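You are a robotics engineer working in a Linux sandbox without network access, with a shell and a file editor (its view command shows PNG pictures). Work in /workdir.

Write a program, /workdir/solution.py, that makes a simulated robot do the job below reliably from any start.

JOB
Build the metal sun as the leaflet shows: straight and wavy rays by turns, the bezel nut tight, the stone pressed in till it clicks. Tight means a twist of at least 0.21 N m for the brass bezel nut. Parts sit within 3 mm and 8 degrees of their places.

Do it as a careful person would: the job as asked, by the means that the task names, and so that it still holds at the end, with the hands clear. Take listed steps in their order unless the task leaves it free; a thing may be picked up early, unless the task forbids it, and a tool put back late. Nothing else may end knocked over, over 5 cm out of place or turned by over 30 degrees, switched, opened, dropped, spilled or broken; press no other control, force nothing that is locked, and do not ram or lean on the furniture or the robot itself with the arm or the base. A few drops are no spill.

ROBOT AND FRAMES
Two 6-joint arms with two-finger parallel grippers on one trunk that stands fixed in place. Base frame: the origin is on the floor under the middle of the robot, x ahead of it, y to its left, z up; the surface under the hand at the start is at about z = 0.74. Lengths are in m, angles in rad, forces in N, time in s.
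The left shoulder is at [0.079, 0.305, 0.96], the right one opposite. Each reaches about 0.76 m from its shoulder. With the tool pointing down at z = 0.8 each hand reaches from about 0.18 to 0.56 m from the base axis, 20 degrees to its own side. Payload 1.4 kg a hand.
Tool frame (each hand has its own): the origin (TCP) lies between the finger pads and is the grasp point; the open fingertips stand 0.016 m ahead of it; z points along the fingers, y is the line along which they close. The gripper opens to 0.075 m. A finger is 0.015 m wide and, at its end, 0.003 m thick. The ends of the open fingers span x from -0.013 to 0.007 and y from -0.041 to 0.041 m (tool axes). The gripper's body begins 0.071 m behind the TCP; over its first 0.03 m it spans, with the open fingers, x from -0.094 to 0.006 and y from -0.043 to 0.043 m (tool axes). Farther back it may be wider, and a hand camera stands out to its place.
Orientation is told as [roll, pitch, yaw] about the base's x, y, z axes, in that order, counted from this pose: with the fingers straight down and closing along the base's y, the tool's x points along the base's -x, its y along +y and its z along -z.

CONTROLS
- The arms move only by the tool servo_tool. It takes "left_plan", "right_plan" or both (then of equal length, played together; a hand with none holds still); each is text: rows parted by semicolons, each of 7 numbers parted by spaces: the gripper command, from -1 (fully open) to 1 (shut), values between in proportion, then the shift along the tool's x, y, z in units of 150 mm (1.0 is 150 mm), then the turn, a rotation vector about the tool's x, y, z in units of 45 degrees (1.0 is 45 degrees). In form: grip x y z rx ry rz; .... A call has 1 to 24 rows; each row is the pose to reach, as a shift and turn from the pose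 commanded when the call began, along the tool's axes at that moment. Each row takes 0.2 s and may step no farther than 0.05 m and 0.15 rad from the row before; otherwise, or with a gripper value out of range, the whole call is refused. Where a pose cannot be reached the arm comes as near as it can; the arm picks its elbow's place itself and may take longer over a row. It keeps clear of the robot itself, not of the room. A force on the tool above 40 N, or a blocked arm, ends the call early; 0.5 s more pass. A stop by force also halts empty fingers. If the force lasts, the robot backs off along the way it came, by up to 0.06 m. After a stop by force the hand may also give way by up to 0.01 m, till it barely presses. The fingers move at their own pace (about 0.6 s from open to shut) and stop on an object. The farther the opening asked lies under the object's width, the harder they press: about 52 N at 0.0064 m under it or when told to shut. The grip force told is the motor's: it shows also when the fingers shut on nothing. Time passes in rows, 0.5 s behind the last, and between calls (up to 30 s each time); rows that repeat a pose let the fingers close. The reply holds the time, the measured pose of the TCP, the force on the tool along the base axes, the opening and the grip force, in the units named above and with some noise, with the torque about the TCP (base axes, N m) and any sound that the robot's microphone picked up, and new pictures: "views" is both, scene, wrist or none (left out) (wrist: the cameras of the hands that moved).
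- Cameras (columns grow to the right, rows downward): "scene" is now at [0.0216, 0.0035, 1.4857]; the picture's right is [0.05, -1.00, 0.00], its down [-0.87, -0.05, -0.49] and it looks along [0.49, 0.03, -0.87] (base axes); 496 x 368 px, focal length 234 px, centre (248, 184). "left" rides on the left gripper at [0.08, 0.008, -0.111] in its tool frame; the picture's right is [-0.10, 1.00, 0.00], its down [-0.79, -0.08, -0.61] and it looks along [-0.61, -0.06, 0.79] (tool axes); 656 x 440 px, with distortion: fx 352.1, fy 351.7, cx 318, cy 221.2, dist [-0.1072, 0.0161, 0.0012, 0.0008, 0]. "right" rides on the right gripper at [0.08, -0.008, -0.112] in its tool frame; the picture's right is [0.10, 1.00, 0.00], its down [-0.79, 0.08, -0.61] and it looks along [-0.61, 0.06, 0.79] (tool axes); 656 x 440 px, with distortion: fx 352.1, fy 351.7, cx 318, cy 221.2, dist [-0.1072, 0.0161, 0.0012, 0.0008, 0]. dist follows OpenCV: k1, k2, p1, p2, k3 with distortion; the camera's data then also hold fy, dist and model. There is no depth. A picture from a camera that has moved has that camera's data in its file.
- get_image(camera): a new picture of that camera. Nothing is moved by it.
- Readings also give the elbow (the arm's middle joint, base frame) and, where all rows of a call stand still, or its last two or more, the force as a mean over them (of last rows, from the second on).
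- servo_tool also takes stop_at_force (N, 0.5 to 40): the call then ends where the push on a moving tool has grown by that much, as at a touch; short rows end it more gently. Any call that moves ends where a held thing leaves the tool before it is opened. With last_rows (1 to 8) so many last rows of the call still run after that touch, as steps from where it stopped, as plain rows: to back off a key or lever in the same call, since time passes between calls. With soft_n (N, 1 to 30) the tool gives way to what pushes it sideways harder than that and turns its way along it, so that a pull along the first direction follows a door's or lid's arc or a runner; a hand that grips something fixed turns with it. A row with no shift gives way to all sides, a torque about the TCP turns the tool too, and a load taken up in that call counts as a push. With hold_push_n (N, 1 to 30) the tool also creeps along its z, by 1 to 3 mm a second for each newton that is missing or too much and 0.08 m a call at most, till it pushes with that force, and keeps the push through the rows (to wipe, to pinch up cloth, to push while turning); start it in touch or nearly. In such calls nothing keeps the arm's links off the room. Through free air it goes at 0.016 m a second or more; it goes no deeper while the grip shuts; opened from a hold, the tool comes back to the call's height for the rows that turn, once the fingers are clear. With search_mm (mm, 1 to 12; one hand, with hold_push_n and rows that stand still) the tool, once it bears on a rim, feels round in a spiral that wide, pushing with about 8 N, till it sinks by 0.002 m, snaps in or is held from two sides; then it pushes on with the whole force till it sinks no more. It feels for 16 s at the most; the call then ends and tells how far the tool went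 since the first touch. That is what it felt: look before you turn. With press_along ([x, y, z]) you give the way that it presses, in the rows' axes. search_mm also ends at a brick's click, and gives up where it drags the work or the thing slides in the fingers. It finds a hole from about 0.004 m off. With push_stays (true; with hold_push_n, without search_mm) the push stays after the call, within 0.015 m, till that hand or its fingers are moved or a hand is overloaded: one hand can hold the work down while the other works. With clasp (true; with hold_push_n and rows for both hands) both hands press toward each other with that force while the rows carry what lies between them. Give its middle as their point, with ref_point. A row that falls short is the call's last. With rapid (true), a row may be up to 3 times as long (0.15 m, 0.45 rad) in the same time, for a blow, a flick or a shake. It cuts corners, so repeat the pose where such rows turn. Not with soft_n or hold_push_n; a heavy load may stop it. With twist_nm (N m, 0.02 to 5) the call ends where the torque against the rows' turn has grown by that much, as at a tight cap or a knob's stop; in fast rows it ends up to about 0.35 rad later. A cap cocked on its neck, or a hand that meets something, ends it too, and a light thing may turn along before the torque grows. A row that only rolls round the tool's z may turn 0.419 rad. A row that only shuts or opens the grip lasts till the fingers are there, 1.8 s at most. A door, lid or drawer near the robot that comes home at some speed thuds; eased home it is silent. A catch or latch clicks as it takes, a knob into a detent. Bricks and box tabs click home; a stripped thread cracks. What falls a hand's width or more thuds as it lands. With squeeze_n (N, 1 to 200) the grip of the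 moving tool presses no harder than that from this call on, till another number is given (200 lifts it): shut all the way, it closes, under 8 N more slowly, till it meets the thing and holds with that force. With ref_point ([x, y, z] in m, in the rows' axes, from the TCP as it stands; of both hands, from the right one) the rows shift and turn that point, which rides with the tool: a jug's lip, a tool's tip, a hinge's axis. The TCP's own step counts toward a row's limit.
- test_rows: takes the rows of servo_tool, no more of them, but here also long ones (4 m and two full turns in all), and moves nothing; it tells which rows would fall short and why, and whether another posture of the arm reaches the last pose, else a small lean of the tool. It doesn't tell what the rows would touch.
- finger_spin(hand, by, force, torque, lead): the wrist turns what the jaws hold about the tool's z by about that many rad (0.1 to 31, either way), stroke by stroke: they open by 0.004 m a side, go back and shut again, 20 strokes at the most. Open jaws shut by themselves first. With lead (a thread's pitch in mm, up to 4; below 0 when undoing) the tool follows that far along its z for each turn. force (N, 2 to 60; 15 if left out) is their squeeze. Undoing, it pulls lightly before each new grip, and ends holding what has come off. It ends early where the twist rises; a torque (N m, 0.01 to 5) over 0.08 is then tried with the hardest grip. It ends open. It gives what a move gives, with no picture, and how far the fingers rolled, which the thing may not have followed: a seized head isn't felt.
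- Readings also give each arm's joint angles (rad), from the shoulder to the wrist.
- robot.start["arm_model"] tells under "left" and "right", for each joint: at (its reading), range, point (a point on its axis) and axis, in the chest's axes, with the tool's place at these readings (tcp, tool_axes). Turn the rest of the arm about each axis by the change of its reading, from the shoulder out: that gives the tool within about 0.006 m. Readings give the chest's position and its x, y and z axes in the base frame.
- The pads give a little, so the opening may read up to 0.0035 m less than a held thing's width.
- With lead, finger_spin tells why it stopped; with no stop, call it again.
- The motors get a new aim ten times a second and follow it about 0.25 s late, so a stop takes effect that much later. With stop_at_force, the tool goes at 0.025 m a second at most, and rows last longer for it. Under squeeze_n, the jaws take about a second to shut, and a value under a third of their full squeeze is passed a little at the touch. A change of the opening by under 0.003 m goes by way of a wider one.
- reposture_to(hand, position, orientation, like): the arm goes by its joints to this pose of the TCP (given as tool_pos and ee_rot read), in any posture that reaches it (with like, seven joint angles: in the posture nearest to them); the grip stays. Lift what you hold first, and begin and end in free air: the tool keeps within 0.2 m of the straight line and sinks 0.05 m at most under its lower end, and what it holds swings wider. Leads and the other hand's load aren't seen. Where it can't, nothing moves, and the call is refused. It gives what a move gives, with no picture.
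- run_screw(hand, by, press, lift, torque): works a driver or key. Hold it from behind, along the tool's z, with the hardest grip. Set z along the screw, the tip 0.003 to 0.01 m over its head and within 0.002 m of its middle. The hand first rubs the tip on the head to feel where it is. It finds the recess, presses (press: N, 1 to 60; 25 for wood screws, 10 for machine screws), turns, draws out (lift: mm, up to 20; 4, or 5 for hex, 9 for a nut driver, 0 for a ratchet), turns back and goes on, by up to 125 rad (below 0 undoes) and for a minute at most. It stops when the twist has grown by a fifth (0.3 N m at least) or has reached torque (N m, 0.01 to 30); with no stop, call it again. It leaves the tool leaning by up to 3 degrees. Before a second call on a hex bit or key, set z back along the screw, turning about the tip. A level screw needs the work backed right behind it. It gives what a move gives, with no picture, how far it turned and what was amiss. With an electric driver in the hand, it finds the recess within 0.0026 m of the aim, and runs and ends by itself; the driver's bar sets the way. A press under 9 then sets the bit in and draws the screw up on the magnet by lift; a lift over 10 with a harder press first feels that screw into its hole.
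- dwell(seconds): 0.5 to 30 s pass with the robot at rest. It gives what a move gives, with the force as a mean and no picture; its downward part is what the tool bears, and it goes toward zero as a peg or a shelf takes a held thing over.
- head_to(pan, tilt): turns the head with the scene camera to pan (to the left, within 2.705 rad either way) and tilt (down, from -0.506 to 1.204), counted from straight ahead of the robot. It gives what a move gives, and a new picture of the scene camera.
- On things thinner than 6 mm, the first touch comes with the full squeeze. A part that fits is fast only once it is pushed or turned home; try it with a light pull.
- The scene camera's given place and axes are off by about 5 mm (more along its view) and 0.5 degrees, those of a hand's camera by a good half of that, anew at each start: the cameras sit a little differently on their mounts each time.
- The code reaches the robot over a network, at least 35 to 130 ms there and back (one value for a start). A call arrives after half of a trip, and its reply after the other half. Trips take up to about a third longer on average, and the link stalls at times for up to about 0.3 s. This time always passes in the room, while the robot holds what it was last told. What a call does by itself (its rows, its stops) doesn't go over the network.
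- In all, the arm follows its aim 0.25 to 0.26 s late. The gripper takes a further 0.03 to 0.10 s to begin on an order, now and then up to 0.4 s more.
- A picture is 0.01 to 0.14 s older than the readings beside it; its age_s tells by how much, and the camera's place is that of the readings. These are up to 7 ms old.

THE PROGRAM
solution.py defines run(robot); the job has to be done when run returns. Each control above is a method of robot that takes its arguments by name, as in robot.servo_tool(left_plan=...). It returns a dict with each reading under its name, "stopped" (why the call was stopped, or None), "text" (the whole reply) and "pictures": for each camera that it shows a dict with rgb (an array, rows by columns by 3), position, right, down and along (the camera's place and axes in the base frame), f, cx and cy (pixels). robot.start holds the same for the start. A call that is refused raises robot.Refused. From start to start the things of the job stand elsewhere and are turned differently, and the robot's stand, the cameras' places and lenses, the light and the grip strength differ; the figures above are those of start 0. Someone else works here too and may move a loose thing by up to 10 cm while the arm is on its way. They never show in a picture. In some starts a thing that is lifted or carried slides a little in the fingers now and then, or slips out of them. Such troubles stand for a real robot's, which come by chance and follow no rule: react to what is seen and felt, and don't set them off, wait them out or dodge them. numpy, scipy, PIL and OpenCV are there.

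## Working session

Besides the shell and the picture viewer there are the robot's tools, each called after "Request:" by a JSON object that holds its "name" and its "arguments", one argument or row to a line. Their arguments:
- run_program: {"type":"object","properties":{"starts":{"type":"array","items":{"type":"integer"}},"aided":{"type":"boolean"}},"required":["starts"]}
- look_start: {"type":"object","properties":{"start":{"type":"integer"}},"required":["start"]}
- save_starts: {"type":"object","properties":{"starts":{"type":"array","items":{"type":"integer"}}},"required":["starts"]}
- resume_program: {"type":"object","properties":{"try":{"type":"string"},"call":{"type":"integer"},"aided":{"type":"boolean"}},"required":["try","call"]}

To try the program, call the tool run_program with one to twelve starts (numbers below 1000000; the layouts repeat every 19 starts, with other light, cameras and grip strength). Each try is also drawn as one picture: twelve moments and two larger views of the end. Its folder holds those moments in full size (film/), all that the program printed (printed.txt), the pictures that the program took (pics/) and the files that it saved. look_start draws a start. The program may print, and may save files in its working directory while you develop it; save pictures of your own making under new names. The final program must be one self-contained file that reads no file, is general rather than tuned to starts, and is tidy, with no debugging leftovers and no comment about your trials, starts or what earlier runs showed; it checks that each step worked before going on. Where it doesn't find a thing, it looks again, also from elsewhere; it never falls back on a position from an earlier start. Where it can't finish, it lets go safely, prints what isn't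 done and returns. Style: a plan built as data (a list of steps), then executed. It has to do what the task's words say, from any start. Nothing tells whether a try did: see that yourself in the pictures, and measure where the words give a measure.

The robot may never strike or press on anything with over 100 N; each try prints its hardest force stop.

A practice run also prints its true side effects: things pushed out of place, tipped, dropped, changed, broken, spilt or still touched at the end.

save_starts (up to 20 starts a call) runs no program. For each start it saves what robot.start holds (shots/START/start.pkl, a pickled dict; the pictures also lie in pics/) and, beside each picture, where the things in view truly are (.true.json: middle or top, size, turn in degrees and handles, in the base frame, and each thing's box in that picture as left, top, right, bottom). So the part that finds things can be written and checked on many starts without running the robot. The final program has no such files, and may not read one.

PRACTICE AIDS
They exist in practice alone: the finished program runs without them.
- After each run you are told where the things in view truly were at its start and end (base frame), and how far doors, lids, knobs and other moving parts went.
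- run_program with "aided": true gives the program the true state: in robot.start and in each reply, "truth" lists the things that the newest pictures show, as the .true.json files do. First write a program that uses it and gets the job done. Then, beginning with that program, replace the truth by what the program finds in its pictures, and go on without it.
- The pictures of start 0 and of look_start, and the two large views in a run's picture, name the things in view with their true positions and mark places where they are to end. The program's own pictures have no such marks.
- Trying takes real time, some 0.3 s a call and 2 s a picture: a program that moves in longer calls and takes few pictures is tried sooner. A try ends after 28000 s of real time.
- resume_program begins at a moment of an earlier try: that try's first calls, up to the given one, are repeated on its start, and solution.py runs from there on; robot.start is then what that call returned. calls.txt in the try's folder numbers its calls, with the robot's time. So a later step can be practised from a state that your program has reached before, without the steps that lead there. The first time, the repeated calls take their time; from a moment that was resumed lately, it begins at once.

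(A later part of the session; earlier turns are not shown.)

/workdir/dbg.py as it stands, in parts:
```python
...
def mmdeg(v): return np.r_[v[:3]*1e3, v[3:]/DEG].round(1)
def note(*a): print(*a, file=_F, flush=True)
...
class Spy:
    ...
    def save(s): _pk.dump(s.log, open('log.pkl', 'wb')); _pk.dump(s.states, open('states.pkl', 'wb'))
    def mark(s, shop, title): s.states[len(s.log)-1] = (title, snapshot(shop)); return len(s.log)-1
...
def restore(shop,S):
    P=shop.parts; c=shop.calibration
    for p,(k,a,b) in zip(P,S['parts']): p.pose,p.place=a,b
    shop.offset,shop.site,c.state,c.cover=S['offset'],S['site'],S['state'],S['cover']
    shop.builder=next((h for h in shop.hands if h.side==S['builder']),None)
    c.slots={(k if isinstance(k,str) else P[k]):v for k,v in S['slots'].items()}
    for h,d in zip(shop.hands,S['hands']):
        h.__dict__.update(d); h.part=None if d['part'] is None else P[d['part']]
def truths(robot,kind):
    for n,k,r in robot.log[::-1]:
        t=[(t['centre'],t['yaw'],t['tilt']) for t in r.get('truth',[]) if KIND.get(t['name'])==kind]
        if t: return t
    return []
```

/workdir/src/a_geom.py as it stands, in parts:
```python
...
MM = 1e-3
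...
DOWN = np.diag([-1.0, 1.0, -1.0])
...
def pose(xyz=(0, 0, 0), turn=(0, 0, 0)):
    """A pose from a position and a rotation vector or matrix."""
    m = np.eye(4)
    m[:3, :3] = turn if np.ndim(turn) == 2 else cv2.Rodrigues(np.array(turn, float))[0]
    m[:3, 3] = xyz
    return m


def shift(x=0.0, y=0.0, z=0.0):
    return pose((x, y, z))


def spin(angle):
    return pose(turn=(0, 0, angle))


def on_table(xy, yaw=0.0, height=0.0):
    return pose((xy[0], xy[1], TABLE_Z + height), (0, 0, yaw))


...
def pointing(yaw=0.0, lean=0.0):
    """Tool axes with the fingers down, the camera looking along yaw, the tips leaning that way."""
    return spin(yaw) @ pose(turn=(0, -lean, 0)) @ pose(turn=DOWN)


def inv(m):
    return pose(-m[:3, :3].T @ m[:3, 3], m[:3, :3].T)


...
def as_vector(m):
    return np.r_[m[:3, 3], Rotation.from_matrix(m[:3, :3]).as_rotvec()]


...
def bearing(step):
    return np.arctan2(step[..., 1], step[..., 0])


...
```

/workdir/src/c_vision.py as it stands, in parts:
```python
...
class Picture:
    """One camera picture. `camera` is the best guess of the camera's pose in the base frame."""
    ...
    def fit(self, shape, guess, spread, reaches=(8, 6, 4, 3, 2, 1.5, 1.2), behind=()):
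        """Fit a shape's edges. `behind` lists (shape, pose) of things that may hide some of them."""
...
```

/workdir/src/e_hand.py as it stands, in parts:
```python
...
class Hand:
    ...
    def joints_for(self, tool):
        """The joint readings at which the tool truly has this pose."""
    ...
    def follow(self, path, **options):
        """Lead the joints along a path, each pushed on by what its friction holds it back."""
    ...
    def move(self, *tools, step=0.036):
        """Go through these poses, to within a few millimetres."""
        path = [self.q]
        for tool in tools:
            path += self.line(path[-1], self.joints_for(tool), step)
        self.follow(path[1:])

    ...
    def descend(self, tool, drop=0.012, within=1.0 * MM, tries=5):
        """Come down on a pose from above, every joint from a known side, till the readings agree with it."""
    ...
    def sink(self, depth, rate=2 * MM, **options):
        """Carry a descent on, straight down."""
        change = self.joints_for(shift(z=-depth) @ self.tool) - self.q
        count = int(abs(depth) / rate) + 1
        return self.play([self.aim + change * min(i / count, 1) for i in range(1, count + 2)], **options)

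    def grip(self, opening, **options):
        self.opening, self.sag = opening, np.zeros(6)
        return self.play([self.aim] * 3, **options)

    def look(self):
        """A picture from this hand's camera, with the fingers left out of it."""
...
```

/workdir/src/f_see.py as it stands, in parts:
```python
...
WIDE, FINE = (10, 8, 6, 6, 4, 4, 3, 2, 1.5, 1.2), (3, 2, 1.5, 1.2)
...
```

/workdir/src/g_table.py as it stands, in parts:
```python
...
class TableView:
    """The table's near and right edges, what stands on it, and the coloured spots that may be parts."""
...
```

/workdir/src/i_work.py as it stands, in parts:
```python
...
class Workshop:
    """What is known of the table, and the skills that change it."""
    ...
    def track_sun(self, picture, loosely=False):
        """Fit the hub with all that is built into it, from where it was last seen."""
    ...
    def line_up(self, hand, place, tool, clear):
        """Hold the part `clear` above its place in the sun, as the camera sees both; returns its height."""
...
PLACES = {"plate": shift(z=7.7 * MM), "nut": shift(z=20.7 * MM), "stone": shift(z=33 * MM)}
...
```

```bash
cd /workdir && cat src/h_route.py; cat lib.py pv.py lg.sh sub.py build.sh
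```

```text
# ---------------------------------------------------------------- grasps and routes

SEAT_RADIUS = 47.3 * MM
SUN_RADIUS = 0.12
WIDTHS = {"hub": 7.8 * MM, "straight": 18 * MM, "wavy": 20 * MM, "plate": 42.2 * MM, "nut": 31.6 * MM, "stone": 26 * MM}
DISCS = {kind: np.array(discs) * MM for kind, discs in {    # what a part covers: x, y, height, radius
    "hub": [(0, 0, 8, 46), (0, 0, 29, 4)], "plate": [(0, 0, 4, 45), (0, 0, 13, 21)],
    "nut": [(0, 0, 16, 16)], "stone": [(0, 0, 15, 13)],
    "straight": [(-9, 0, 8, 8), (5, 0, 10, 10), (19, 0, 10, 10), (33, 0, 10, 8), (46, 0, 10, 7), (57, 0, 9, 6),
                 (67, 0, 9, 5)],
    "wavy": [(-9, 0, 8, 8), (5, 0, 10, 10), (19, 3, 10, 10), (33, -3, 10, 8), (45, -3, 10, 7), (56, 3, 9, 6)]}.items()}
HAND_BODY = np.array([(0, 0, 16, 3), (88, 0, -112, 22)]      # balls in the tool frame: tips, camera, body
                     + [(x, y, -83, 12) for x in (-85, -3) for y in (-40, 40)]) * MM


def seat(pocket):
    """The pose of a ray in a pocket, in the hub's frame."""
    return spin(pocket * np.pi / 5) @ shift(SEAT_RADIUS)


@dataclass(eq=False)
class Grasp:
    hand: Hand
    tool: np.ndarray    # in the part's frame
    lean: float
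    backward: bool      # the camera is on the side of a ray's tip

    @staticmethod
    def all(hands, kind):
        """The ways to hold a kind of part, each placed by the lowest corner of the fingertips."""
        corner = {"straight": [(8, 0, 0.3), (25, 0, 0.3)], "wavy": [(12.5, 2, 0.3), (30, 2, 0.3)],
                  "hub": [(-6, 0, 10.5)], "plate": [(-6, 0, 5.5)], "nut": [(-6, 0, 2.5)], "stone": [(-6, 0, 4)]}[kind]
        return [Grasp(hand, pose(np.multiply(xyz, MM)) @ spin(side * np.pi) @ shift(lean * 0.18 * MM)
                      @ pointing(0, lean * DEG) @ shift(-6 * MM, 0, -16 * MM), lean * DEG, bool(side))
                for hand in hands for side, xyz in enumerate(corner) for lean in (0, 12, 24, 33, 40, 45)]


def turns(kind, poses):
    """Poses, with a new last axis for the turns that make no difference to a part."""
    angles = [0] if kind in RAYS else np.arange(-180, 180, 18) * DEG
    return np.asarray(poses)[..., None, :, :] @ np.array([spin(a) for a in angles])


class Router:
    """Finds who takes a part how, and where it's put down on the way when one move won't do."""

    def __init__(self, hands, view, others):
        self.hands, self.view = hands, view
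        self.discs = np.concatenate([np.zeros((0, 4))] + [np.c_[carry(p.pose, DISCS[p.kind][:, :3]), DISCS[p.kind][:, 3]]
                                                         for p in others])
        self.covered = np.ones(view.room.shape)
        for x, y, _, radius in self.discs:
            self.covered = np.minimum(self.covered, np.hypot(view.X - x, view.Y[:, None] - y) - radius)

    def finger_gap(self, kind, tools):
        """How far the fingers stay from other parts when they are just clear of this one."""
        y = WIDTHS[kind] / 2 + 0.004
        tips = carry(tools, [(x, s * y, z) for s in (-1, 1) for x, z in ((0.003, 0.015), (-0.006, 0.012))])
        return self.view.at(self.covered, tips).min(-1) - 0.003

    def room(self, hand, tools):
        """The room left to the joints' limits at these poses; none where the hand would touch something."""
        room = np.minimum(hand.room(tools), hand.room(shift(z=0.04) @ tools))
        body, radii = carry(tools, HAND_BODY[:, :3]), HAND_BODY[:, 3]
        leeway = self.view.at(self.view.leeway, body) + 0.35 * (body[..., 2] - TABLE_Z) - radii
        clear, low = (leeway > 0.006) & (body[..., 1] > self.view.right - 0.06), body[..., 1:, 2] - radii[1:]
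        for x, y, top, radius in self.discs[self.discs[:, 2] > low.min(initial=1) - 0.004]:
            clear[..., 1:] &= (low > top + 0.004) | (norm(body[..., 1:, :2] - [x, y]) > radius + radii[1:] + 0.008)
        return np.where(clear.all(-1), room, 0)

    def costs(self, grasp, kind, poses, crowded=False):
        """What it costs to hold a part at each pose; infinite where it can't be done."""
        tools = poses @ grasp.tool
        room, gap = self.room(grasp.hand, tools), 1 if crowded else self.finger_gap(kind, tools)
        cost = (grasp.lean / 0.6) ** 2 + 0.2 * grasp.backward + 0.3 * np.exp(-4 * room.clip(0)) + 2 * np.exp(-gap / 0.004)
        return np.where((room > 0.05) & (gap > -0.004), cost, np.inf)

    def taking_cost(self, kind, poses):
        return np.min([self.costs(g, kind, turns(kind, poses)).min(-1) for g in Grasp.all(self.hands, kind)], axis=0)

    def best_rake(self, part):
        """(hand, the tool's poses at both ends) of a fingertip stroke that draws a part within reach."""
        discs, strokes, ends, crowding = DISCS[part.kind][part.kind in ("hub", "plate"):], [], [], []
        for hand, swerve, x in itertools.product(self.hands, (-0.6, -0.3, 0, 0.3, 0.6),
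                                                 (-0.006, 0.004, 0.012, 0.019, 0.03, 0.042) if part.kind in RAYS else [0]):
            touch = carry(part.pose, [x, 0, 0])[:2]
            outward = bearing(touch - hand.arm.base)
            away = heading(outward + swerve)
            along, across = ((carry(part.pose, discs[:, :3])[:, :2] - touch) @ np.transpose([away, [-away[1], away[0]]])).T
            depth = np.where(np.abs(across) < discs[:, 3] + 0.008, along + discs[:, 3], 0).max()
            lift = part.pose[2, 3] - TABLE_Z + {"hub": 0.012, "plate": 0.006}.get(part.kind, -0.001)
            tip = on_table(touch + (depth + 0.012) * away, height=lift)
            tools = np.array([tip @ pointing(outward, tilt * DEG) @ spin(roll * DEG) @ shift(-6 * MM, 0, -16 * MM)
                              for tilt in (10, 20, 30, 38, 45, 50, 55) for roll in (-60, 60)])
            tools = tools[self.room(hand, tools) > 0.05]
            moved, gap = part.pose, self.view.at(self.covered, tip[:2, 3]) - 0.004
            for length in np.arange(1, 11) * 0.01 if len(tools) else []:
                moved = pushed(part.kind, moved, x, -0.01 * away)
                points = carry(moved, DISCS[part.kind][:, :3])
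                gap = min(gap, (self.view.at(self.covered, points) - DISCS[part.kind][:, 3]).min())
                strokes.append((hand, tools[0], shift(*(-(length + 0.018) * away)) @ tools[0]))
                ends.append([moved, shift(*(0.012 * away)) @ moved])
                crowding.append(np.exp(-gap / 0.008) + 4 * length + swerve ** 2 + 20 * max(depth - 0.012, 0)
                                + 30 * max(norm(carry(moved, [0.02, 0, 0])[:2] - hand.arm.base) - 0.55, 0))
        if not strokes:
            raise Failure("the %s lies out of reach" % NAMES[part.kind])
        return strokes[np.argmin(np.minimum(self.taking_cost(part.kind, np.array(ends)), 4).mean(1) + crowding)]

    def carrying_way(self, hand, tool):
        """The joints' path for a held part: round other parts where it can be, else just above them."""
        discs, options = DISCS[hand.part.kind], []
        depth = (carry(tool, [0, 0, 0.016]) - (tool @ hand.held)[:3, 3])[2]
        for bow in 0, 0.05, -0.05, 0.1, -0.1, 0.15, -0.15, 0.2, -0.2:
            path = hand.way_to(tool, 0.015 + depth, bow)
            tools = np.array([hand.calibration.tool(hand, q) for q in path])
            points, steps = carry(tools @ hand.held, discs[:, :3])[..., :2], norm(np.diff(tools[:, :3, 3], axis=0))
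            gaps = (norm(points[..., None, :] - self.discs[:, :2]) - discs[:, 3:]).min(1) - self.discs[:, 3]
            height = self.discs[gaps.min(0) < 0.03, 2].max(initial=TABLE_Z + 0.004) + 0.011 - TABLE_Z
            unsafe = (self.room(hand, tools) <= 0).sum() + (self.view.at(self.view.room, points) < discs[:, 3] + 0.02).sum()
            cost = steps @ (1 + 6 * (gaps[1:] < 0).any(1)) + abs(bow) / 2 + unsafe
            options.append((cost, height + depth, bow))
        return hand.way_to(tool, *min(options)[1:])

    def free_places(self, kind, site):
        """Poses where a part can be put down, outside the sun's site, and how cramped each is."""
        x, y = np.meshgrid(np.arange(self.view.near, 0.6, 0.02), np.arange(-0.56, 0.56, 0.02))
        yaws = np.arange(0, 360, 20) * DEG if kind in RAYS else np.zeros(1)
        poses = many_on_table(x.reshape(-1, 1), y.reshape(-1, 1), yaws).reshape(-1, 4, 4)
        points, radii = carry(poses, DISCS[kind][:, :3])[..., :2], DISCS[kind][:, 3]
        gaps = np.minimum(self.view.at(self.covered, points), self.view.at(self.view.room, points))
        gap = (np.minimum(gaps, norm(points - site) - SUN_RADIUS - 0.005) - radii).min(-1)
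        return poses[gap > 0.012], np.exp(-gap[gap > 0.012] / 0.02)

    def next_move(self, part, finish, site, aside=False):
        """(cost, grasp, the part's pose as taken, its pose as put down, whether that is the goal).

        finish(grasp) gives the cost and pose of the goal; with aside the part only leaves the site.
        """
        grasps, here = Grasp.all(self.hands, part.kind), turns(part.kind, part.pose)
        taking = np.array([self.costs(g, part.kind, here) for g in grasps])
        ends = [finish(g) for g in grasps]
        holding = np.array([cost for cost, _ in ends])
        total = taking.min(1) + holding
        g = total.argmin()
        if not aside and total[g] < 1.6 or not np.isfinite(taking).any():
            return total[g], grasps[g], here[taking[g].argmin()], ends[g][1], True
        places, cramped = self.free_places(part.kind, site)
        places = turns(part.kind, places)
        putting = np.array([self.costs(g, part.kind, places) for g in grasps])
        least, onward = putting.min(2) + cramped, holding
        for _ in range(2):
            rest = (least + onward[:, None]).min(0) + 1.5 + norm(places[:, 0, :2, 3] - site)
            onward = np.minimum(holding, (least + rest).min(1, initial=np.inf))
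        way = norm(places[:, 0, :2, 3] - part.pose[:2, 3])
        staged = taking.min(1)[:, None] + least + way + (np.minimum(rest, 8) if aside else rest)
        if not aside and total[g] <= staged.min(initial=np.inf) + 0.5 or not staged.size:
            return np.inf if aside else total[g], grasps[g], here[taking[g].argmin()], ends[g][1], True
        g, k = np.unravel_index(staged.argmin(), staged.shape)
        return staged[g, k], grasps[g], here[taking[g].argmin()], places[k, putting[g, k].argmin()], False

    def goal(self, kind, target, builder):
        """The finish for next_move: a part's place in the sun, held upright enough."""
        most = {"hub": 45, "plate": 30, "nut": 1, "stone": 15}.get(kind, 26) * DEG
        poses = turns(kind, target)

        def finish(grasp):
            if grasp.lean > most or kind == "nut" and grasp.hand is not builder:
                return np.inf, None
            costs = self.costs(grasp, kind, poses, crowded=True)
            return costs.min(), poses[costs.argmin()]
        return finish

    def choose_site(self, hub, parts):
        """The hub's pose and the arm that reaches all round it, with few parts in the way."""
        x, y = np.meshgrid(np.arange(self.view.near + 0.1, 0.56, 0.01), np.arange(-0.4, 0.4, 0.01))
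        sites = np.r_[[hub.xy], np.c_[x.ravel(), y.ravel()]]
        room = self.view.at(self.view.room, sites)
        base = np.where(room > 0.095, 40 * np.maximum(0.135 - room, 0), np.inf) + (np.arange(len(sites)) > 0)
        for part in parts:
            base = base + in_site(part, sites)
        options = []
        for hand in self.hands:
            hubs = many_on_table(*sites.T, bearing(sites - hand.arm.base))
            upright = hubs @ shift(0.015, 0, 0.035) @ pointing()
            seats = hubs[:, None] @ np.array([seat(k / 2) for k in range(20)])
            seating = np.min([self.costs(g, "wavy", seats @ shift(0.01), crowded=True)
                              for g in Grasp.all([hand], "wavy") if g.lean < 0.3], axis=0).sum(1) / 2
            handed = sum(min(self.costs(g, p.kind, turns(p.kind, p.pose)).min() for g in Grasp.all([hand], p.kind)) > 1
                         for p in parts)
            middle = 8 * np.maximum(0.17 - SIDES[hand.side] * sites[:, 1], 0) * (sites[:, 0] > 0.42)
            cost = base + seating + handed + middle + np.where(hand.room(upright) > 0.05, 0, np.inf)
            options.append((cost.min(), hubs[cost.argmin()], hand))
        cost, site, hand = min(options, key=lambda option: option[0])
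        if np.isinf(cost):
            raise Failure("there is no place within reach to build the sun")
        return site, hand


def pushed(kind, where, x, step):
    """A part's pose after the point x on its axis is dragged by a small step."""
    lever = where[:2, 0] * (x - 0.019) * (kind in RAYS)
    angle = (lever[0] * step[1] - lever[1] * step[0]) / (lever @ lever + 0.019 ** 2)
    return shift(*step) @ where @ shift(x) @ spin(angle) @ shift(-x)


def in_site(part, sites):
    """Whether a part lies where the sun will stand (for one site or many)."""
    points = carry(part.pose, DISCS[part.kind][:, :3])[:, :2]
    return (norm(np.asarray(sites)[..., None, :] - points) - DISCS[part.kind][:, 3]).min(-1) < SUN_RADIUS + 0.008
import pickle,glob,time,numpy as np
np.set_printoptions(suppress=True,linewidth=200,precision=3)
for _f in sorted(glob.glob('/workdir/src/[a-z]_*.py')): exec(compile(open(_f).read(),_f,'exec'))
def save(ims,fn,cols=4):
    h=max(i.shape[0] for i in ims); w=max(i.shape[1] for i in ims)
    W=np.zeros((h*((len(ims)+cols-1)//cols),w*cols,3),np.uint8)
    for k,i in enumerate(ims):
        if i.ndim==2: i=np.dstack([i]*3)
        W[(k//cols)*h:(k//cols)*h+i.shape[0],(k%cols)*w:(k%cols)*w+i.shape[1]]=np.clip(i,0,255)
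    cv2.imwrite(fn,W[...,::-1])
def draw(p,items,s=2,pad=15,crop=True,size=None):
    U=[p.project(carry(M,sh.points[sh.edges_seen(inv(M)[:3,3])])) for sh,M in items]; uv=np.concatenate(U)
    x0,y0=np.maximum(uv.min(0)-pad,0).astype(int); x1,y1=np.minimum(uv.max(0)+pad,p.rgb.shape[1::-1]).astype(int)
    if not crop or x1<=x0 or y1<=y0: x0=y0=0; y1,x1=p.rgb.shape[:2]
    if size: s=size/max(x1-x0,y1-y0)
    im=cv2.resize(p.rgb[y0:y1,x0:x1],None,fx=s,fy=s,interpolation=cv2.INTER_CUBIC)
    for u,col in zip(U,[(255,0,255),(0,255,255),(0,255,0),(0,0,255)]*9):
        for a,b in (u[p.shows(u)]-[x0,y0]+.5)*s-.5: cv2.circle(im,(int(round(a)),int(round(b))),0,col,-1)
    return im
KIND={'sun hub':'hub','straight brass ray':'straight','wavy copper ray':'wavy','copper face plate':'plate','brass bezel nut':'nut','turquoise centre stone':'stone'}
def true_pose(t):
    k=KIND[t['name']]; off={'straight':(.0282,0),'wavy':(.0232,.0015)}.get(k,(0,0))
    return on_table(t['centre'][:2],t['yaw']*DEG,t['foot_top_z'][0]-.74)@shift(-off[0],-off[1])
def read_tool(r,h): return pose(r[h+'_tool_pos'],Rotation.from_euler('xyz',r[h+'_ee_rot']).as_matrix()@DOWN)
def mmdeg(v): return np.r_[v[:3]*1e3,v[3:]/DEG].round(1)
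def replay_pic(run,i,L=None):
    """Picture of call i with a nominal camera, the last reply, and the side"""
    L=L or pickle.load(open(f'runs/{run}/log.pkl','rb')); side,data=list(L[i][2]['pictures'].items())[0]
    r=next(l[2] for l in L[i::-1] if 'left_tool_pos' in l[2]); p=Picture(data)
    if side!='scene': p.hide(jaws(r[side+'_gripper_width']),inv(Hand.MOUNTS[side]),6)
    return p,r,side
import sys
from lib import *
# pv.py scale cols RUN:callno ...
sc=float(sys.argv[1]); cols=int(sys.argv[2]); ims=[]; cache={}
for a in sys.argv[3:]:
    if ':' in a: run,a=a.split(':')
    if run not in cache: cache[run]=pickle.load(open(sorted(glob.glob(f'runs/{run.replace("_","_start")}'))[-1]+'/log.pkl','rb'))
    L=cache[run]
    im=cv2.resize(list(L[int(a)][2]['pictures'].values())[0]['rgb'],None,fx=sc,fy=sc,interpolation=cv2.INTER_AREA if sc<1 else cv2.INTER_CUBIC); cv2.putText(im,run+':'+a,(3,14),0,.5,(255,0,255),1); ims.append(im)
save(ims,'v/a.png',cols)
#!/bin/sh
# lg.sh RUN_START [from-pattern-number] : condensed log
grep -v -E '^(descend|# pic|measure|held|sun|# [0-9]+ head_to|survey 1)' runs/$1/dbg.txt | cut -c1-220
def sub(f,a,b):
    f='/workdir/src/'+f if '/' not in f else f
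    s=open(f).read(); assert s.count(a)==1,(f,a,s.count(a)); open(f,'w').write(s.replace(a,b))
def between(f,a,z,b):
    """replace from the start of a up to (not including) z"""
    f='/workdir/src/'+f if '/' not in f else f
    s=open(f).read(); assert s.count(a)==1,(f,a,s.count(a)); i=s.index(a); j=s.index(z,i+1) if z else len(s)
    open(f,'w').write(s[:i]+b+s[j:])
cd /workdir; cat src/[a-z]_*.py dbg.py $1 > solution.py
```

```bash
cd /workdir && ls runs runs/014_start3; tail -40 runs/014_start3/dbg.txt; tail -30 runs/014_start3/calls.txt | cut -c1-250
```

```text
runs:
002_start0
003_start0
004_start0
004_start2
005_start2
006_start0
006_start1
006_start13
006_start16
006_start3
006_start8
007_start0
008_start0
009_start0
009_start3
010_start0
010_start1
010_start3
010_start8
011_start0
011_start5
012_start0
012_start13
012_start14
012_start3
012_start8
013_start3
014_start3

runs/014_start3:
calls.txt
dbg.txt
film
film.png
log.pkl
pics
printed.txt
solution.py
states.pkl
# 47 finger_spin None {'fingers rolled': 0.401, 'strokes': 3}
[   6.7   -0.3   34.  -152.9  -90.2   -3.4] 1011.5 [0.5, 0.7, 0.3] 0.0751
# pic 48
[([0.42, 0.172, 0.776], 27.0, 0)] [([0.42, 0.172, 0.754], 66.0, 0)]
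# 49 finger_spin None {'fingers rolled': 0.89, 'strokes': 3}
[   6.6   -0.6   31.1 -154.8  -89.2   -2.8] 1083.2 [-0.5, -0.3, 0.4] 0.0747
# pic 50
[([0.421, 0.173, 0.776], 27.0, 0)] [([0.421, 0.173, 0.754], 66.0, 0)]
# 51 finger_spin None {'fingers rolled': 0.052, 'strokes': 3}
[   6.5   -3.4   28.7 -166.   -63.5   -2.8] 1152.1 [1.0, -0.2, 1.6] 0.0745
# pic 52
[([0.422, 0.171, 0.776], 27.0, 0)] [([0.422, 0.171, 0.754], 66.0, 0)]
# 53 finger_spin None {'fingers rolled': 0.471, 'strokes': 3}
[   0.7   -0.1   29.3 -163.2  -61.4   -1.2] 1223.9 [-0.6, 0.5, 2.9] 0.0743
# pic 54
[([0.423, 0.17, 0.776], 27.0, 0)] [([0.423, 0.17, 0.754], 66.0, 0)]
clock: 1223.9
left_tool_pos: [0.416, 0.1674, 0.7712]
left_ee_rot: [-0.075, 0.047, -2.545]
left_force: [-0.6, 0.5, 2.9]
left_mean force: [-1.48, 1.48, 3.78]
left_moment: [-0.05, 0.02, -0.03]
left_gripper_width: 0.0743
left_gripper_force: 0.0
left_joint angles: [0.494, 0.632, 0.0, 1.89, 0.665, 1.648, -2.047]
left_elbow: [0.2149, 0.2169, 1.173]
right_tool_pos: [0.1783, -0.4378, 0.9502]
right_ee_rot: [0.007, -0.033, -0.939]
right_force: [-0.7, 0.6, -1.1]
right_mean force: [-0.17, 0.01, 0.07]
right_moment: [0.0, 0.03, 0.0]
right_gripper_width: 0.0418
right_gripper_force: 0.0
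right_joint angles: [-0.88, -0.204, 0.0, 2.121, 1.19, 1.566, 0.059]
right_elbow: [0.0391, -0.274, 1.2189]
chest position: [-0.0001, -0.0001, 0.9599]
chest axes: [[1.0, 0.0, 0.0001], [0.0, 1.0, 0.0], [-0.0001, 0.0, 1.0]]
head pan, tilt: [0.0, 1.051]
fingers rolled: 0.471
strokes: 3
395 839.5 s servo_tool
396 840.9 s servo_tool
397 846.8 s servo_tool
398 848.6 s servo_tool
399 848.7 s get_image
400 852.0 s servo_tool
401 854.5 s servo_tool
402 856.9 s servo_tool
403 859.3 s servo_tool
404 861.7 s servo_tool
405 861.8 s get_image
406 865.2 s servo_tool
407 865.3 s get_image
408 868.6 s servo_tool
409 871.0 s servo_tool
410 871.1 s get_image
411 873.8 s servo_tool
412 875.2 s servo_tool
413 876.6 s servo_tool
414 876.7 s get_image
415 937.1 s finger_spin
416 937.2 s get_image
417 1011.5 s finger_spin
418 1011.6 s get_image
419 1083.2 s finger_spin
420 1083.3 s get_image
421 1152.1 s finger_spin
422 1152.2 s get_image
423 1223.9 s finger_spin
424 1224.0 s get_image
```

```bash
cd /workdir && head -n -40 runs/014_start3/dbg.txt | tail -42 | cut -c1-220; cat > ta.py <<'E'
from lib import *
L=pickle.load(open('runs/014_start3/log.pkl','rb'))
for i in range(38,48):
    n,k,r=L[i]
    if n!='get_image': print(i,n,{a:b for a,b in k.items() if 'plan' not in a},r['left_tool_pos'],r['left_ee_rot'],r['left_force'],r['left_moment'],r['left_gripper_width'],r['left_joint angles'])
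    else: print([t for t in r['truth'] if 'nut' in t['name'] or 'plate' in t['name']])
print(L[45][2]['text'])
E
python ta.py
```

```text
take r nut 0  0.0308
# pic 18
measure r nut [408.6 -63.6 741.2   0.    0.   -0. ] 0.83 0
# pic 22
measure l nut [408.5 -61.3 739.6   0.1  -0.1   0. ] 0.85 1
descend [-2.5  0.  -0.9  0.2  0.3  0.1] [-1.  0. -1. -0.  0. -1.]
descend [ 0.2 -0.4  1.3 -0.1 -0.1 -0.1] [-1.  0. -1. -1.  0. -1.]
take l nut 0  0.031
# pic 29
held nut [ 0.5  0.7 -1.5  0.4 -0.4  0. ] 0.81 230
sun [ 2.   2.9  0.1  0.1 -0.2  0.4] 0.91 3888
MISS [  -4.8   -0.8   15.    -0.8    0.6 -144.4]
descend [-2.   0.4 -2.7 -0.1  0.5  0.1] [ 0. -1. -1.  0.  1. -0.]
descend [-2.5 -0.4 -2.6  0.1  0.5 -0.2] [-0. -2. -2.  1.  2.  0.]
descend [-1.  -0.5 -1.3 -0.1  0.2 -0.1] [-1. -3. -2.  1.  3.  0.]
descend [-1.1 -0.4 -0.6 -0.1  0.2 -0. ] [-1. -3. -3.  1.  3.  0.]
descend [-0.9 -0.4 -0.3 -0.1  0.1  0.1] [-1. -3. -3.  1.  4. -0.]
# pic 35
held nut [ 0.3  0.3 -0.5  0.4 -0.2  0. ] 0.76 248
sun [-0.8 -2.  -0.4  0.2 -0.  -0.3] 0.92 3938
MISS [  -0.1    1.1   11.5   -0.3   -0.9 -144.1]
descend [-0.6 -0.  -0.6  0.1  0.2 -0.2] [-1. -4. -3.  0.  4.  1.]
# pic 37
held nut [ 0.3  0.2 -0.3  0.1 -0.2 -0. ] 0.85 298
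sun [ 0.4  0.5  0.3  0.1 -0.1  0. ] 0.91 3946
MISS [  -1.2   -0.8   10.7   -0.6   -0.1 -144.3]
descend [-0.9  0.  -0.3  0.1  0.   0.1] [-1. -3. -4.  1.  4. -0.]
descend [-0.1 -0.3 -0.4  0.  -0.   0. ] [-2. -4. -4.  1.  4. -1.]
# pic 40
held nut [ 0.2  0.2 -0.4  0.2 -0.2  0. ] 0.79 269
sun [-0.1  0.1 -0.3  0.   0.   0. ] 0.91 3914
MISS [  -0.    -0.6   11.5   -0.2   -0.3 -144.2]
state 40
sunk 0.011515861707318359 0.003542832377467442 [-0.2, 1.0, 0.3]
sunk 0.011515861707318359 0.007704319149290595 [1.0, 0.4, 2.2]
sunk 0.011515861707318359 0.007704319149290595 [0.9, 0.6, 3.5]
# pic 44
state 44 [([0.416, 0.173, 0.776], 27.0, 0)]
# 45 finger_spin None {'fingers rolled': 0.628, 'strokes': 2}
[   3.9    4.9   28.5 -160.2  -74.2   -2.5] 937.1 [0.1, -0.5, 1.9] 0.0745
# pic 46
[([0.418, 0.174, 0.776], 27.0, 0)] [([0.418, 0.174, 0.754], 66.0, 0)]
38 servo_tool {} [0.4151, 0.1707, 0.794] [0.012, 0.009, -1.695] [0.5, -0.5, 1.0] [-0.04, 0.05, -0.03] 0.031 [0.464, 0.637, 0.0, 1.754, 0.742, 1.585, -1.23]
39 servo_tool {} [0.416, 0.1709, 0.7942] [0.014, 0.008, -1.696] [-0.1, 0.9, 0.6] [-0.02, 0.0, 0.01] 0.031 [0.464, 0.639, 0.0, 1.751, 0.742, 1.585, -1.232]
[{'name': 'copper face plate', 'centre': [0.415, 0.173, 0.755], 'size': [0.09, 0.09, 0.014], 'yaw': 114.0, 'tilt': 0, 'foot_top_z': [0.748, 0.761]}, {'name': 'brass bezel nut', 'centre': [0.416, 0.174, 0.784], 'size': [0.032, 0.032, 0.016], 'yaw': 27.0, 'tilt': 2, 'foot_top_z': [0.775, 0.793]}]
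41 servo_tool {} [0.4159, 0.1704, 0.7902] [0.012, 0.01, -1.698] [-0.2, 1.0, 0.3] [-0.01, 0.07, -0.05] 0.031 [0.464, 0.648, 0.0, 1.752, 0.731, 1.585, -1.232]
42 servo_tool {} [0.4159, 0.1699, 0.7867] [0.014, 0.011, -1.698] [1.0, 0.4, 2.2] [-0.1, 0.27, -0.04] 0.031 [0.466, 0.656, 0.0, 1.758, 0.719, 1.585, -1.232]
43 servo_tool {} [0.4159, 0.17, 0.7865] [0.014, 0.011, -1.698] [0.9, 0.6, 3.5] [-0.09, 0.34, -0.03] 0.031 [0.466, 0.656, 0.0, 1.758, 0.719, 1.585, -1.232]
[{'name': 'copper face plate', 'centre': [0.415, 0.173, 0.755], 'size': [0.09, 0.09, 0.014], 'yaw': 114.0, 'tilt': 0, 'foot_top_z': [0.748, 0.762]}, {'name': 'brass bezel nut', 'centre': [0.416, 0.173, 0.776], 'size': [0.032, 0.032, 0.016], 'yaw': 27.0, 'tilt': 0, 'foot_top_z': [0.768, 0.785]}]
45 finger_spin {'hand': 'left', 'by': 6.28, 'torque': 0.3, 'lead': 1.25} [0.4199, 0.1721, 0.7706] [-0.03, 0.051, -2.396] [0.1, -0.5, 1.9] [0.1, 0.03, 0.02] 0.0745 [0.475, 0.63, 0.0, 1.895, 0.628, 1.628, -1.92]
[{'name': 'copper face plate', 'centre': [0.418, 0.174, 0.755], 'size': [0.09, 0.09, 0.014], 'yaw': 85.0, 'tilt': 0, 'foot_top_z': [0.748, 0.761]}, {'name': 'brass bezel nut', 'centre': [0.418, 0.174, 0.776], 'size': [0.032, 0.032, 0.016], 'yaw': 27.0, 'tilt': 0, 'foot_top_z': [0.768, 0.784]}]
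47 finger_spin {'hand': 'left', 'by': 6.28, 'torque': 0.3, 'lead': 1.25} [0.422, 0.1674, 0.7755] [-0.005, 0.05, -2.198] [0.5, 0.7, 0.3] [0.06, 0.04, 0.05] 0.0751 [0.487, 0.644, 0.0, 1.841, 0.654, 1.621, -1.71]
clock: 937.1
left_tool_pos: [0.4199, 0.1721, 0.7706]
left_ee_rot: [-0.03, 0.051, -2.396]
left_force: [0.1, -0.5, 1.9]
left_mean force: [-0.11, -0.45, 2.87]
left_moment: [0.1, 0.03, 0.02]
left_gripper_width: 0.0745
left_gripper_force: 0.1
left_joint angles: [0.475, 0.63, 0.0, 1.895, 0.628, 1.628, -1.92]
left_elbow: [0.216, 0.2199, 1.173]
right_tool_pos: [0.1785, -0.4389, 0.95]
right_ee_rot: [0.006, -0.038, -0.937]
right_force: [-0.5, 0.4, 0.4]
right_mean force: [0.06, 0.29, -0.25]
right_moment: [-0.05, 0.0, 0.03]
right_gripper_width: 0.0418
right_gripper_force: 0.1
right_joint angles: [-0.88, -0.204, 0.0, 2.121, 1.187, 1.569, 0.058]
right_elbow: [0.0388, -0.2741, 1.218]
chest position: [-0.0, -0.0001, 0.9599]
chest axes: [[1.0, 0.0, 0.0], [0.0, 1.0, 0.0], [0.0, 0.0, 1.0]]
head pan, tilt: [0.0, 1.051]
fingers rolled: 0.628
strokes: 2
```

```bash
cd /workdir
cat > x6.py <<'E'
def orbit(hand,centre,angle,drop,**o):
    t0=hand.tool; n=int(abs(angle)/.1)+1; C=shift(*centre)
    path=[hand.joints_for(shift(z=-drop*min(1,i/4))@C@spin(angle*i/n)@inv(C)@t0) for i in range(1,n+1)]
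    try: hand.follow(path,**o)
    except Failure as e: note('stop',e)
def run(robot):
    robot=Spy(robot); shop=Workshop(robot)
    try:
        restore(shop,_pk.load(open('/workdir/runs/014_start3/states.pkl','rb'))[40][1])
        hand=shop.builder; part=hand.part; S=hand.side
        shop.view=TableView(Picture(robot.head_to(pan=0,tilt=1.05)['pictures']['scene']),shop.offset)
        out=bearing(shop.hub.xy-hand.arm.base)
        tool=on_table(shop.hub.xy,out+1.6)@pointing()
        h=shop.line_up(hand,PLACES['nut'],tool,.012); z0=hand.tool[2,3]
        note('state',robot.mark(shop,'hover'))
        hand.sink(h-.007+.003); note('sunk',h,z0-hand.tool[2,3],hand.reply[S+'_force'])
        rel=lambda: mmdeg(as_vector(inv(shop.hub.pose)@hand.tool@pose(turn=DOWN)))
        height=.028
        for i in range(15):
            note('stroke',i,rel(),hand.q[5].round(2),hand.width)
            for k in range(3):
                orbit(hand,shop.hub.xy,-3.2/3,.003,twist_nm=.35)
                r=hand.reply; note('  ',rel(),r[S+'_force'],r[S+'_moment'],((hand.aim-hand.q)*1e3).round(),r['clock'])
                if r['stopped']: break
            hand.grip(.048); hand.part=None
            hand.look(); note('true',truths(robot,'nut'),truths(robot,'hub'),truths(robot,'plate'))
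            g=lambda: on_table(shop.hub.xy,out+1.6,height+.0035+.016)@pointing()
            hand.move(shift(z=.012)@hand.tool)
            hand.move(shift(z=.012)@g())
            p=hand.look(); part.place=shift(z=height)
            hub=shop.track_sun(p,True)
            f=p.fit(part.shape,hub@part.place,[1e-5,1e-5,.003,.02,.02,1e-4],WIDE[2:])
            note('nut',mmdeg(as_vector(inv(hub)@f.pose)),f.share); height=(inv(hub)@f.pose)[2,3]
            hand.descend(g(),within=1.2*MM,tries=3)
            hand.grip(0)
        note(hand.reply['text'])
    finally: robot.save()
E
sh build.sh x6.py
```

```text
(no output)
```

Request:
{"name": "resume_program", "arguments": {
  "try": "014_start3",
  "call": 409,
  "aided": true
}}

```text
start 3: the program crashed; ended at 1250 s after 165 calls; force stops 0; side effects: none; picture: runs/015_start3/film.png
truly, at the start (base frame, m): sun hub middle [0.475, 0.182, 0.754], turned -80.0 degrees; straight brass ray middle [0.354, 0.332, 0.745], turned 97.0 degrees; wavy copper ray middle [0.549, -0.134, 0.745], turned -10.0 degrees; straight brass ray middle [0.354, 0.007, 0.745], turned 66.0 degrees; wavy copper ray middle [0.474, 0.381, 0.745], turned 88.0 degrees; straight brass ray middle [0.593, 0.361, 0.745], turned -153.0 degrees; wavy copper ray middle [0.434, -0.089, 0.745], turned 18.0 degrees; straight brass ray middle [0.564, -0.022, 0.745], turned 157.0 degrees; wavy copper ray middle [0.626, 0.217, 0.745], turned 77.0 degrees; straight brass ray middle [0.485, 0.273, 0.745], turned 17.0 degrees; wavy copper ray middle [0.595, 0.075, 0.745], turned -27.0 degrees; copper face plate middle [0.472, 0.504, 0.747], turned -42.0 degrees; brass bezel nut middle [0.419, -0.157, 0.748], turned 159.0 degrees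; turquoise centre stone middle [0.447, -0.24, 0.748], turned -113.0 degrees
truly, at the end (base frame, m): sun hub middle [0.416, 0.166, 0.754], turned -117.0 degrees; straight brass ray middle [0.342, 0.18, 0.745], turned 169.0 degrees; wavy copper ray middle [0.367, 0.216, 0.745], turned 133.0 degrees; straight brass ray middle [0.38, 0.1, 0.745], turned -120.0 degrees; wavy copper ray middle [0.426, 0.097, 0.745], turned -84.0 degrees; straight brass ray middle [0.483, 0.199, 0.745], turned 26.0 degrees; wavy copper ray middle [0.485, 0.155, 0.745], turned -11.0 degrees; straight brass ray middle [0.406, 0.241, 0.745], turned 97.0 degrees; wavy copper ray middle [0.353, 0.135, 0.745], turned -156.0 degrees; straight brass ray middle [0.468, 0.112, 0.745], turned -47.0 degrees; wavy copper ray middle [0.448, 0.228, 0.745], turned 62.0 degrees; copper face plate middle [0.417, 0.166, 0.755], turned -70.0 degrees; brass bezel nut middle [0.416, 0.166, 0.769], turned 143.0 degrees; turquoise centre stone middle [0.447, -0.24, 0.748], turned -113.0 degrees; leaflet middle [0.815, 0.087, 0.873], turned -84.0 degrees
Traceback (most recent call last):
  File "solution.py", line 1490, in run
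    hub=shop.track_sun(p,True)
  File "solution.py", line 1163, in track_sun
    raise Failure("the sun isn't where it was")
<run_path>.Failure: the sun isn't where it was
```

```bash
cd /workdir && grep -v -E '^(descend|# pic)' runs/015_start3/dbg.txt | cut -c1-220
```

```text
# 1 head_to None {}
held nut [ 0.2  0.4 -0.2  0.2 -0.2 -0. ] 0.67 256
sun [ 1.3 -0.1  1.2 -0.1  0.   0.3] 0.92 3656
MISS [-4.8  0.6 15.2  0.5  0.3 23.4]
held nut [ 0.2  0.  -0.3 -0.1 -0.3 -0. ] 0.74 248
sun [-0.8 -1.3 -1.   0.2  0.1 -0.3] 0.92 3519
MISS [ 0.2  1.7 11.9 -0.2 -0.1 23.9]
held nut [ 0.1 -0.   0.  -0.  -0.2 -0. ] 0.7 231
sun [ 0.2  0.2  0.2 -0.1 -0.   0. ] 0.93 3586
MISS [-0.1  0.2 11.3  0.1 -0.2 23.7]
state 10
sunk 0.011280821822947224 0.006699832651027027 [-2.9, 1.3, 3.5]
stroke 0 [-0.7 -2.2 46.  -0.4  1.3 77.8] 1.48 0.031
   [-3.6 -0.8 45.6  0.1  1.3 16.9] [-5.4, 2.5, 2.2] [-0.39, -0.32, 0.09] [ 6. 17. -4. -0. 16. -8.] 897.0
   [ -2.7   1.8  45.2   0.7   0.4 -43.8] [3.0, -0.3, 1.5] [-0.19, 0.31, 0.05] [  6.  -5.   6. -13.  17. -14.] 900.1
   [  -0.1    2.1   45.3    1.3   -0.2 -104.9] [2.9, -1.1, 2.4] [-0.08, 0.35, 0.04] [  2.  -7.  11. -20.  11. -10.] 903.1
true [([0.415, 0.173, 0.776], 13.0, 0)] [([0.415, 0.173, 0.754], 66.0, 0)] [([0.415, 0.173, 0.755], 113.0, 0)]
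sun [-0.4  1.2  0.6  0.1  0.   0.3] 0.83 3227
nut [ 0.   0.  27.3  1.3 -0.2 -0. ] 0.615606936416185
stroke 1 [-1.  -1.  43.8 -0.4 -0.1 77.5] 1.48 0.031
   [-0.9 -0.9 43.5 -0.3 -0.6 16.6] [-3.0, 1.0, 1.9] [-0.03, 0.01, 0.05] [  2.  20.  -6.   8.   8. -13.] 923.4
   [ -0.   -1.   43.8  -0.6  -1.3 -44.3] [2.9, -0.9, 1.4] [-0.07, 0.06, 0.07] [  5.  -5.  10. -13.  13. -11.] 926.4
   [  -0.9   -1.7   43.2   -0.8   -1.3 -105.1] [1.9, -0.3, 1.2] [0.01, 0.32, 0.05] [  3.  -9.  12. -18.  -8. -14.] 929.5
true [([0.415, 0.173, 0.775], -169.0, 0)] [([0.415, 0.173, 0.754], 66.0, 0)] [([0.415, 0.173, 0.755], 113.0, 0)]
sun [ 0.6  0.1  0.5  0.1 -0.2 -0.2] 0.82 3104
nut [ 0.   0.  27.   1.5 -0.4 -0. ] 0.6340057636887608
stroke 2 [-0.9 -0.1 43.6 -0.3  0.1 77.8] 1.48 0.031
   [-0.9 -0.6 43.4 -0.5 -0.2 17. ] [-0.1, -0.1, 3.0] [0.04, 0.03, 0.05] [  2.  20.  -6.   6.  10. -14.] 952.2
   [ -0.2  -1.5  44.   -0.6  -1.  -43.9] [3.8, -1.3, -0.5] [-0.11, 0.25, 0.1] [  1.  -4.   8. -12.  12. -14.] 955.3
   [  -1.8   -1.9   42.8   -1.    -1.4 -105. ] [4.3, -1.1, 1.8] [0.09, 0.44, 0.08] [  3.  -8.   8. -14.  -5.  -9.] 958.4
true [([0.415, 0.173, 0.775], 8.0, 0)] [([0.415, 0.173, 0.754], 66.0, 0)] [([0.415, 0.173, 0.755], 113.0, 0)]
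sun [-0.6  0.6 -0.5  0.2 -0.1  0. ] 0.82 3110
nut [ 0.   0.  26.6  1.5 -0.  -0. ] 0.6455331412103746
stroke 3 [ 0.1  0.3 44.2 -0.6  0.2 77.9] 1.48 0.0308
   [ 0.6 -1.4 44.3 -0.8 -0.1 17.2] [-0.9, -0.6, 3.1] [-0.16, -0.08, 0.1] [  1.  19.  -3.   4.   8. -17.] 978.5
   [  1.   -2.8  45.   -1.   -1.2 -43.8] [4.8, -0.2, 1.4] [-0.08, 0.35, 0.03] [  3.  -3.   8.  -8.  11. -12.] 981.5
   [  -0.9   -3.7   44.6   -1.2   -1.7 -105. ] [5.3, 0.6, 0.6] [0.12, 0.46, 0.06] [  3.  -8.  10. -13.  -8.  -7.] 984.7
true [([0.415, 0.173, 0.774], -174.0, 0)] [([0.415, 0.173, 0.754], 66.0, 0)] [([0.414, 0.173, 0.755], 113.0, 0)]
sun [-0.1 -0.8  0.2 -0.1 -0.1 -0.2] 0.8 2997
nut [-0.  -0.  27.6  0.2 -0.3  0. ] 0.6167146974063401
stroke 4 [ 0.  -0.  45.5 -0.2  0.4 78. ] 1.48 0.0306
   [-0.4 -0.8 45.2 -0.4 -0.1 17.2] [-1.5, 1.4, 1.4] [0.01, 0.03, 0.07] [  2.  23. -10.   9.   8. -16.] 1007.6
   [  0.2  -1.2  45.3  -0.7  -1.  -43.7] [2.2, -0.4, 1.9] [-0.18, 0.29, 0.07] [  3.  -3.   6.  -8.  11. -12.] 1010.6
   [  -1.2   -1.6   44.9   -1.2   -1.3 -104.6] [4.1, -1.5, 1.5] [0.14, 0.42, 0.05] [  2.  -8.  10. -18.  -8. -11.] 1013.7
true [([0.415, 0.173, 0.773], 3.0, 0)] [([0.415, 0.173, 0.754], 66.0, 0)] [([0.414, 0.173, 0.755], 113.0, 0)]
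sun [ 0.7  0.8 -0.   0.2 -0.   0.1] 0.81 3002
nut [ 0.   0.  27.2  0.  -0.4  0. ] 0.6512968299711815
stroke 5 [-0.9  0.1 44.4 -0.5  0.6 78. ] 1.48 0.0304
   [-0.5 -0.5 43.7 -0.6  0.  17.3] [-2.1, 0.7, 1.6] [-0.04, 0.01, 0.06] [  0.  21.  -9.  10.   7. -17.] 1033.9
   [  0.2  -2.4  44.2  -1.   -1.  -43.5] [3.7, -0.4, 1.2] [-0.04, 0.37, 0.09] [  1.  -5.  10. -12.  11. -16.] 1037.0
   [  -1.7   -3.5   43.9   -1.5   -1.5 -104.5] [2.7, 0.2, 0.1] [0.08, 0.17, 0.06] [  1. -10.  15. -20.  -5. -13.] 1040.0
true [([0.415, 0.173, 0.773], 180.0, 0)] [([0.415, 0.173, 0.754], 66.0, 0)] [([0.414, 0.173, 0.755], 113.0, 0)]
sun [-0.9 -0.7 -0.3 -0.   0.1 -0.2] 0.8 2973
nut [ 0.  -0.  26.8 -0.  -0.6  0. ] 0.6195965417867435
stroke 6 [-0.3 -0.3 43.  -0.6  0.4 78.2] 1.48 0.0301
   [-0.6 -0.4 42.6 -0.7 -0.  17.5] [-2.1, 0.9, 2.9] [-0.1, 0.02, 0.03] [  2.  21.  -9.   8.   9. -16.] 1059.9
   [ -0.2  -1.2  42.7  -0.9  -0.7 -43.5] [4.2, -1.1, 0.5] [-0.02, 0.03, 0.06] [  2.  -7.  11. -16.  12. -11.] 1063.0
   [  -0.5   -1.3   42.6   -0.9   -1.2 -104.6] [3.3, -0.6, 0.5] [0.17, 0.35, 0.06] [  3.  -7.  10. -15.  -9.  -9.] 1066.0
true [([0.415, 0.173, 0.772], -3.0, 0)] [([0.415, 0.173, 0.754], 66.0, 0)] [([0.414, 0.173, 0.755], 113.0, 0)]
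sun [-0.   0.6 -0.5  0.2 -0.   0. ] 0.79 3102
nut [ 0.   0.  26.3  0.1 -0.4 -0. ] 0.5804597701149425
stroke 7 [ 0.2  0.8 43.7 -0.5  0.4 78.2] 1.48 0.0301
   [ 1.2 -0.4 43.2 -0.8 -0.4 17.3] [-0.9, -1.0, 1.0] [-0.19, -0.09, 0.08] [  1.  20.  -6.   9.   5. -13.] 1091.0
   [  1.1  -3.1  43.   -1.5  -1.  -43.6] [2.7, -1.3, 3.8] [0.04, 0.0, 0.07] [  3. -11.  17. -19.  -3. -12.] 1094.1
   [  -0.9   -4.    42.9   -1.6   -1.6 -104.5] [1.2, -0.2, 1.1] [-0.05, -0.26, 0.01] [  2.  -9.  14. -15.  -7. -14.] 1097.1
true [([0.414, 0.173, 0.771], 175.0, 0)] [([0.414, 0.173, 0.754], 66.0, 0)] [([0.414, 0.173, 0.755], 113.0, 0)]
sun [-0.   0.1  0.2  0.2 -0.1 -0.1] 0.76 2870
nut [-0.   0.  25.6  0.2  0.1 -0. ] 0.5446685878962536
stroke 8 [-0.2  0.1 43.7 -0.8  0.8 78.1] 1.48 0.0302
   [-0.2 -0.7 43.3 -1.   0.3 17.3] [0.0, -0.3, 1.5] [-0.19, -0.15, 0.04] [  1.  18.  -3.   3.   9. -15.] 1122.2
   [  0.4  -1.7  43.4  -1.1  -0.7 -43.5] [3.3, -0.2, 2.4] [-0.22, 0.23, 0.07] [  2.  -9.  14. -15.  10. -15.] 1125.2
   [  -0.9   -2.3   42.9   -1.1   -1.8 -104.8] [2.6, -1.6, 1.5] [0.03, 0.31, 0.03] [  3.  -7.   8. -12.  -6.  -6.] 1128.3
true [([0.414, 0.173, 0.771], -7.0, 0)] [([0.414, 0.173, 0.754], 66.0, 0)] [([0.414, 0.173, 0.755], 113.0, 0)]
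sun [ 0.7 -0.2  0.2 -0.2 -0.1  0. ] 0.78 3024
nut [-0.   0.  24.8  0.6  1.  -0. ] 0.615606936416185
stroke 9 [-1.4  0.5 41.9 -0.4  0.8 78.1] 1.48 0.0304
   [-1.2 -0.3 41.5 -0.9  0.2 17.4] [-2.4, 0.5, 2.3] [-0.08, -0.14, 0.03] [ -0.  22. -10.   9.  10. -19.] 1151.8
   [ -0.2  -1.2  42.4  -1.3  -0.6 -43.5] [2.2, -1.1, 2.8] [0.0, 0.02, 0.03] [  1.  -6.  13. -18.  15. -13.] 1154.9
   [  -1.7   -2.1   41.9   -1.6   -1.3 -104.3] [3.2, -0.6, 1.1] [0.02, 0.35, -0.02] [  0.  -6.   8. -14.  -7. -16.] 1158.0
true [([0.414, 0.173, 0.77], 172.0, 0)] [([0.414, 0.173, 0.754], 66.0, 0)] [([0.414, 0.173, 0.755], 113.0, 0)]
sun [-0.3  0.1 -0.2 -0.1  0.  -0. ] 0.77 3029
nut [ 0.   0.  22.7  1.  -0.5 -0. ] 0.6436781609195402
stroke 10 [-0.5  0.5 40.7 -0.3  0.7 78. ] 1.48 0.0304
   [-0.3 -0.5 40.1 -0.8  0.3 17.3] [-3.3, 1.6, 3.2] [-0.03, -0.12, 0.03] [  2.  18.  -5.   4.  10. -17.] 1181.6
   [  0.1  -1.8  40.3  -1.1  -0.5 -43.4] [2.7, -1.1, 2.8] [-0.14, 0.22, 0.0] [  2.  -7.  11. -15.  14. -16.] 1184.7
   [  -1.    -2.8   40.4   -1.3   -1.4 -104.7] [2.3, -0.8, 2.5] [0.16, 0.41, 0.04] [  1.  -5.   9. -14.  -6.  -7.] 1187.7
true [([0.414, 0.173, 0.77], -10.0, 0)] [([0.414, 0.173, 0.754], 66.0, 0)] [([0.414, 0.173, 0.755], 113.0, 0)]
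sun [ 0.   0.1 -0.1 -0.1 -0.  -0.1] 0.77 2990
nut [ 0.   0.  22.   0.9 -0.6 -0. ] 0.6522988505747126
stroke 11 [-0.6 -1.1 40.1 -0.3  0.6 78. ] 1.48 0.0306
   [-0.7 -1.1 40.  -0.6  0.2 18.7] [1.0, -1.3, 1.8] [-0.07, 0.0, 0.3] [  4.  19.  -4.   5.   8. -40.] 1211.8
   [  2.2  -1.6  40.5  -0.7  -1.4 -40.1] [3.2, -0.3, 1.6] [-0.03, -0.03, 0.29] [  5.  -5.  12.  -4.   5. -46.] 1215.8
   [  1.1  -8.6  40.4  -1.7  -3.3 -99.5] [2.1, -2.2, 2.0] [0.09, 0.37, 0.29] [ -3.  -7.  14.  -5.   4. -43.] 1219.6
true [([0.415, 0.166, 0.769], -178.0, 0)] [([0.415, 0.166, 0.754], -79.0, 0)] [([0.416, 0.166, 0.755], -32.0, 0)]
sun [ 1.5 -6.7 -0.4 -0.2  0.1  0. ] 0.7 2315
nut [-0.   0.  21.2  0.5  1.  -0. ] 0.8052325581395349
stroke 12 [-0.4  0.7 39.7 -0.   0.6 78.1] 1.49 0.0304
# 160 servo_tool stopped in row 9 (left hand): the torque grew by the amount asked; the commanded pose is now the measured one {}
stop the left arm was stopped: stopped in row 9 (left hand): the torque grew by the amount asked; the commanded pose is now the measured one
   [ 2.2  0.5 40.5 -0.3  0.2 39.5] [1.1, -0.8, 1.0] [-0.22, -0.14, -0.01] [0. 0. 0. 0. 0. 0.] 1245.0
true [([0.416, 0.166, 0.769], 143.0, 0)] [([0.416, 0.166, 0.754], -117.0, 0)] [([0.417, 0.166, 0.755], -70.0, 0)]
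sun [ 0.2 -0.2 -0.8 -0.3  0.6 -1.7] 0.4 1100
```

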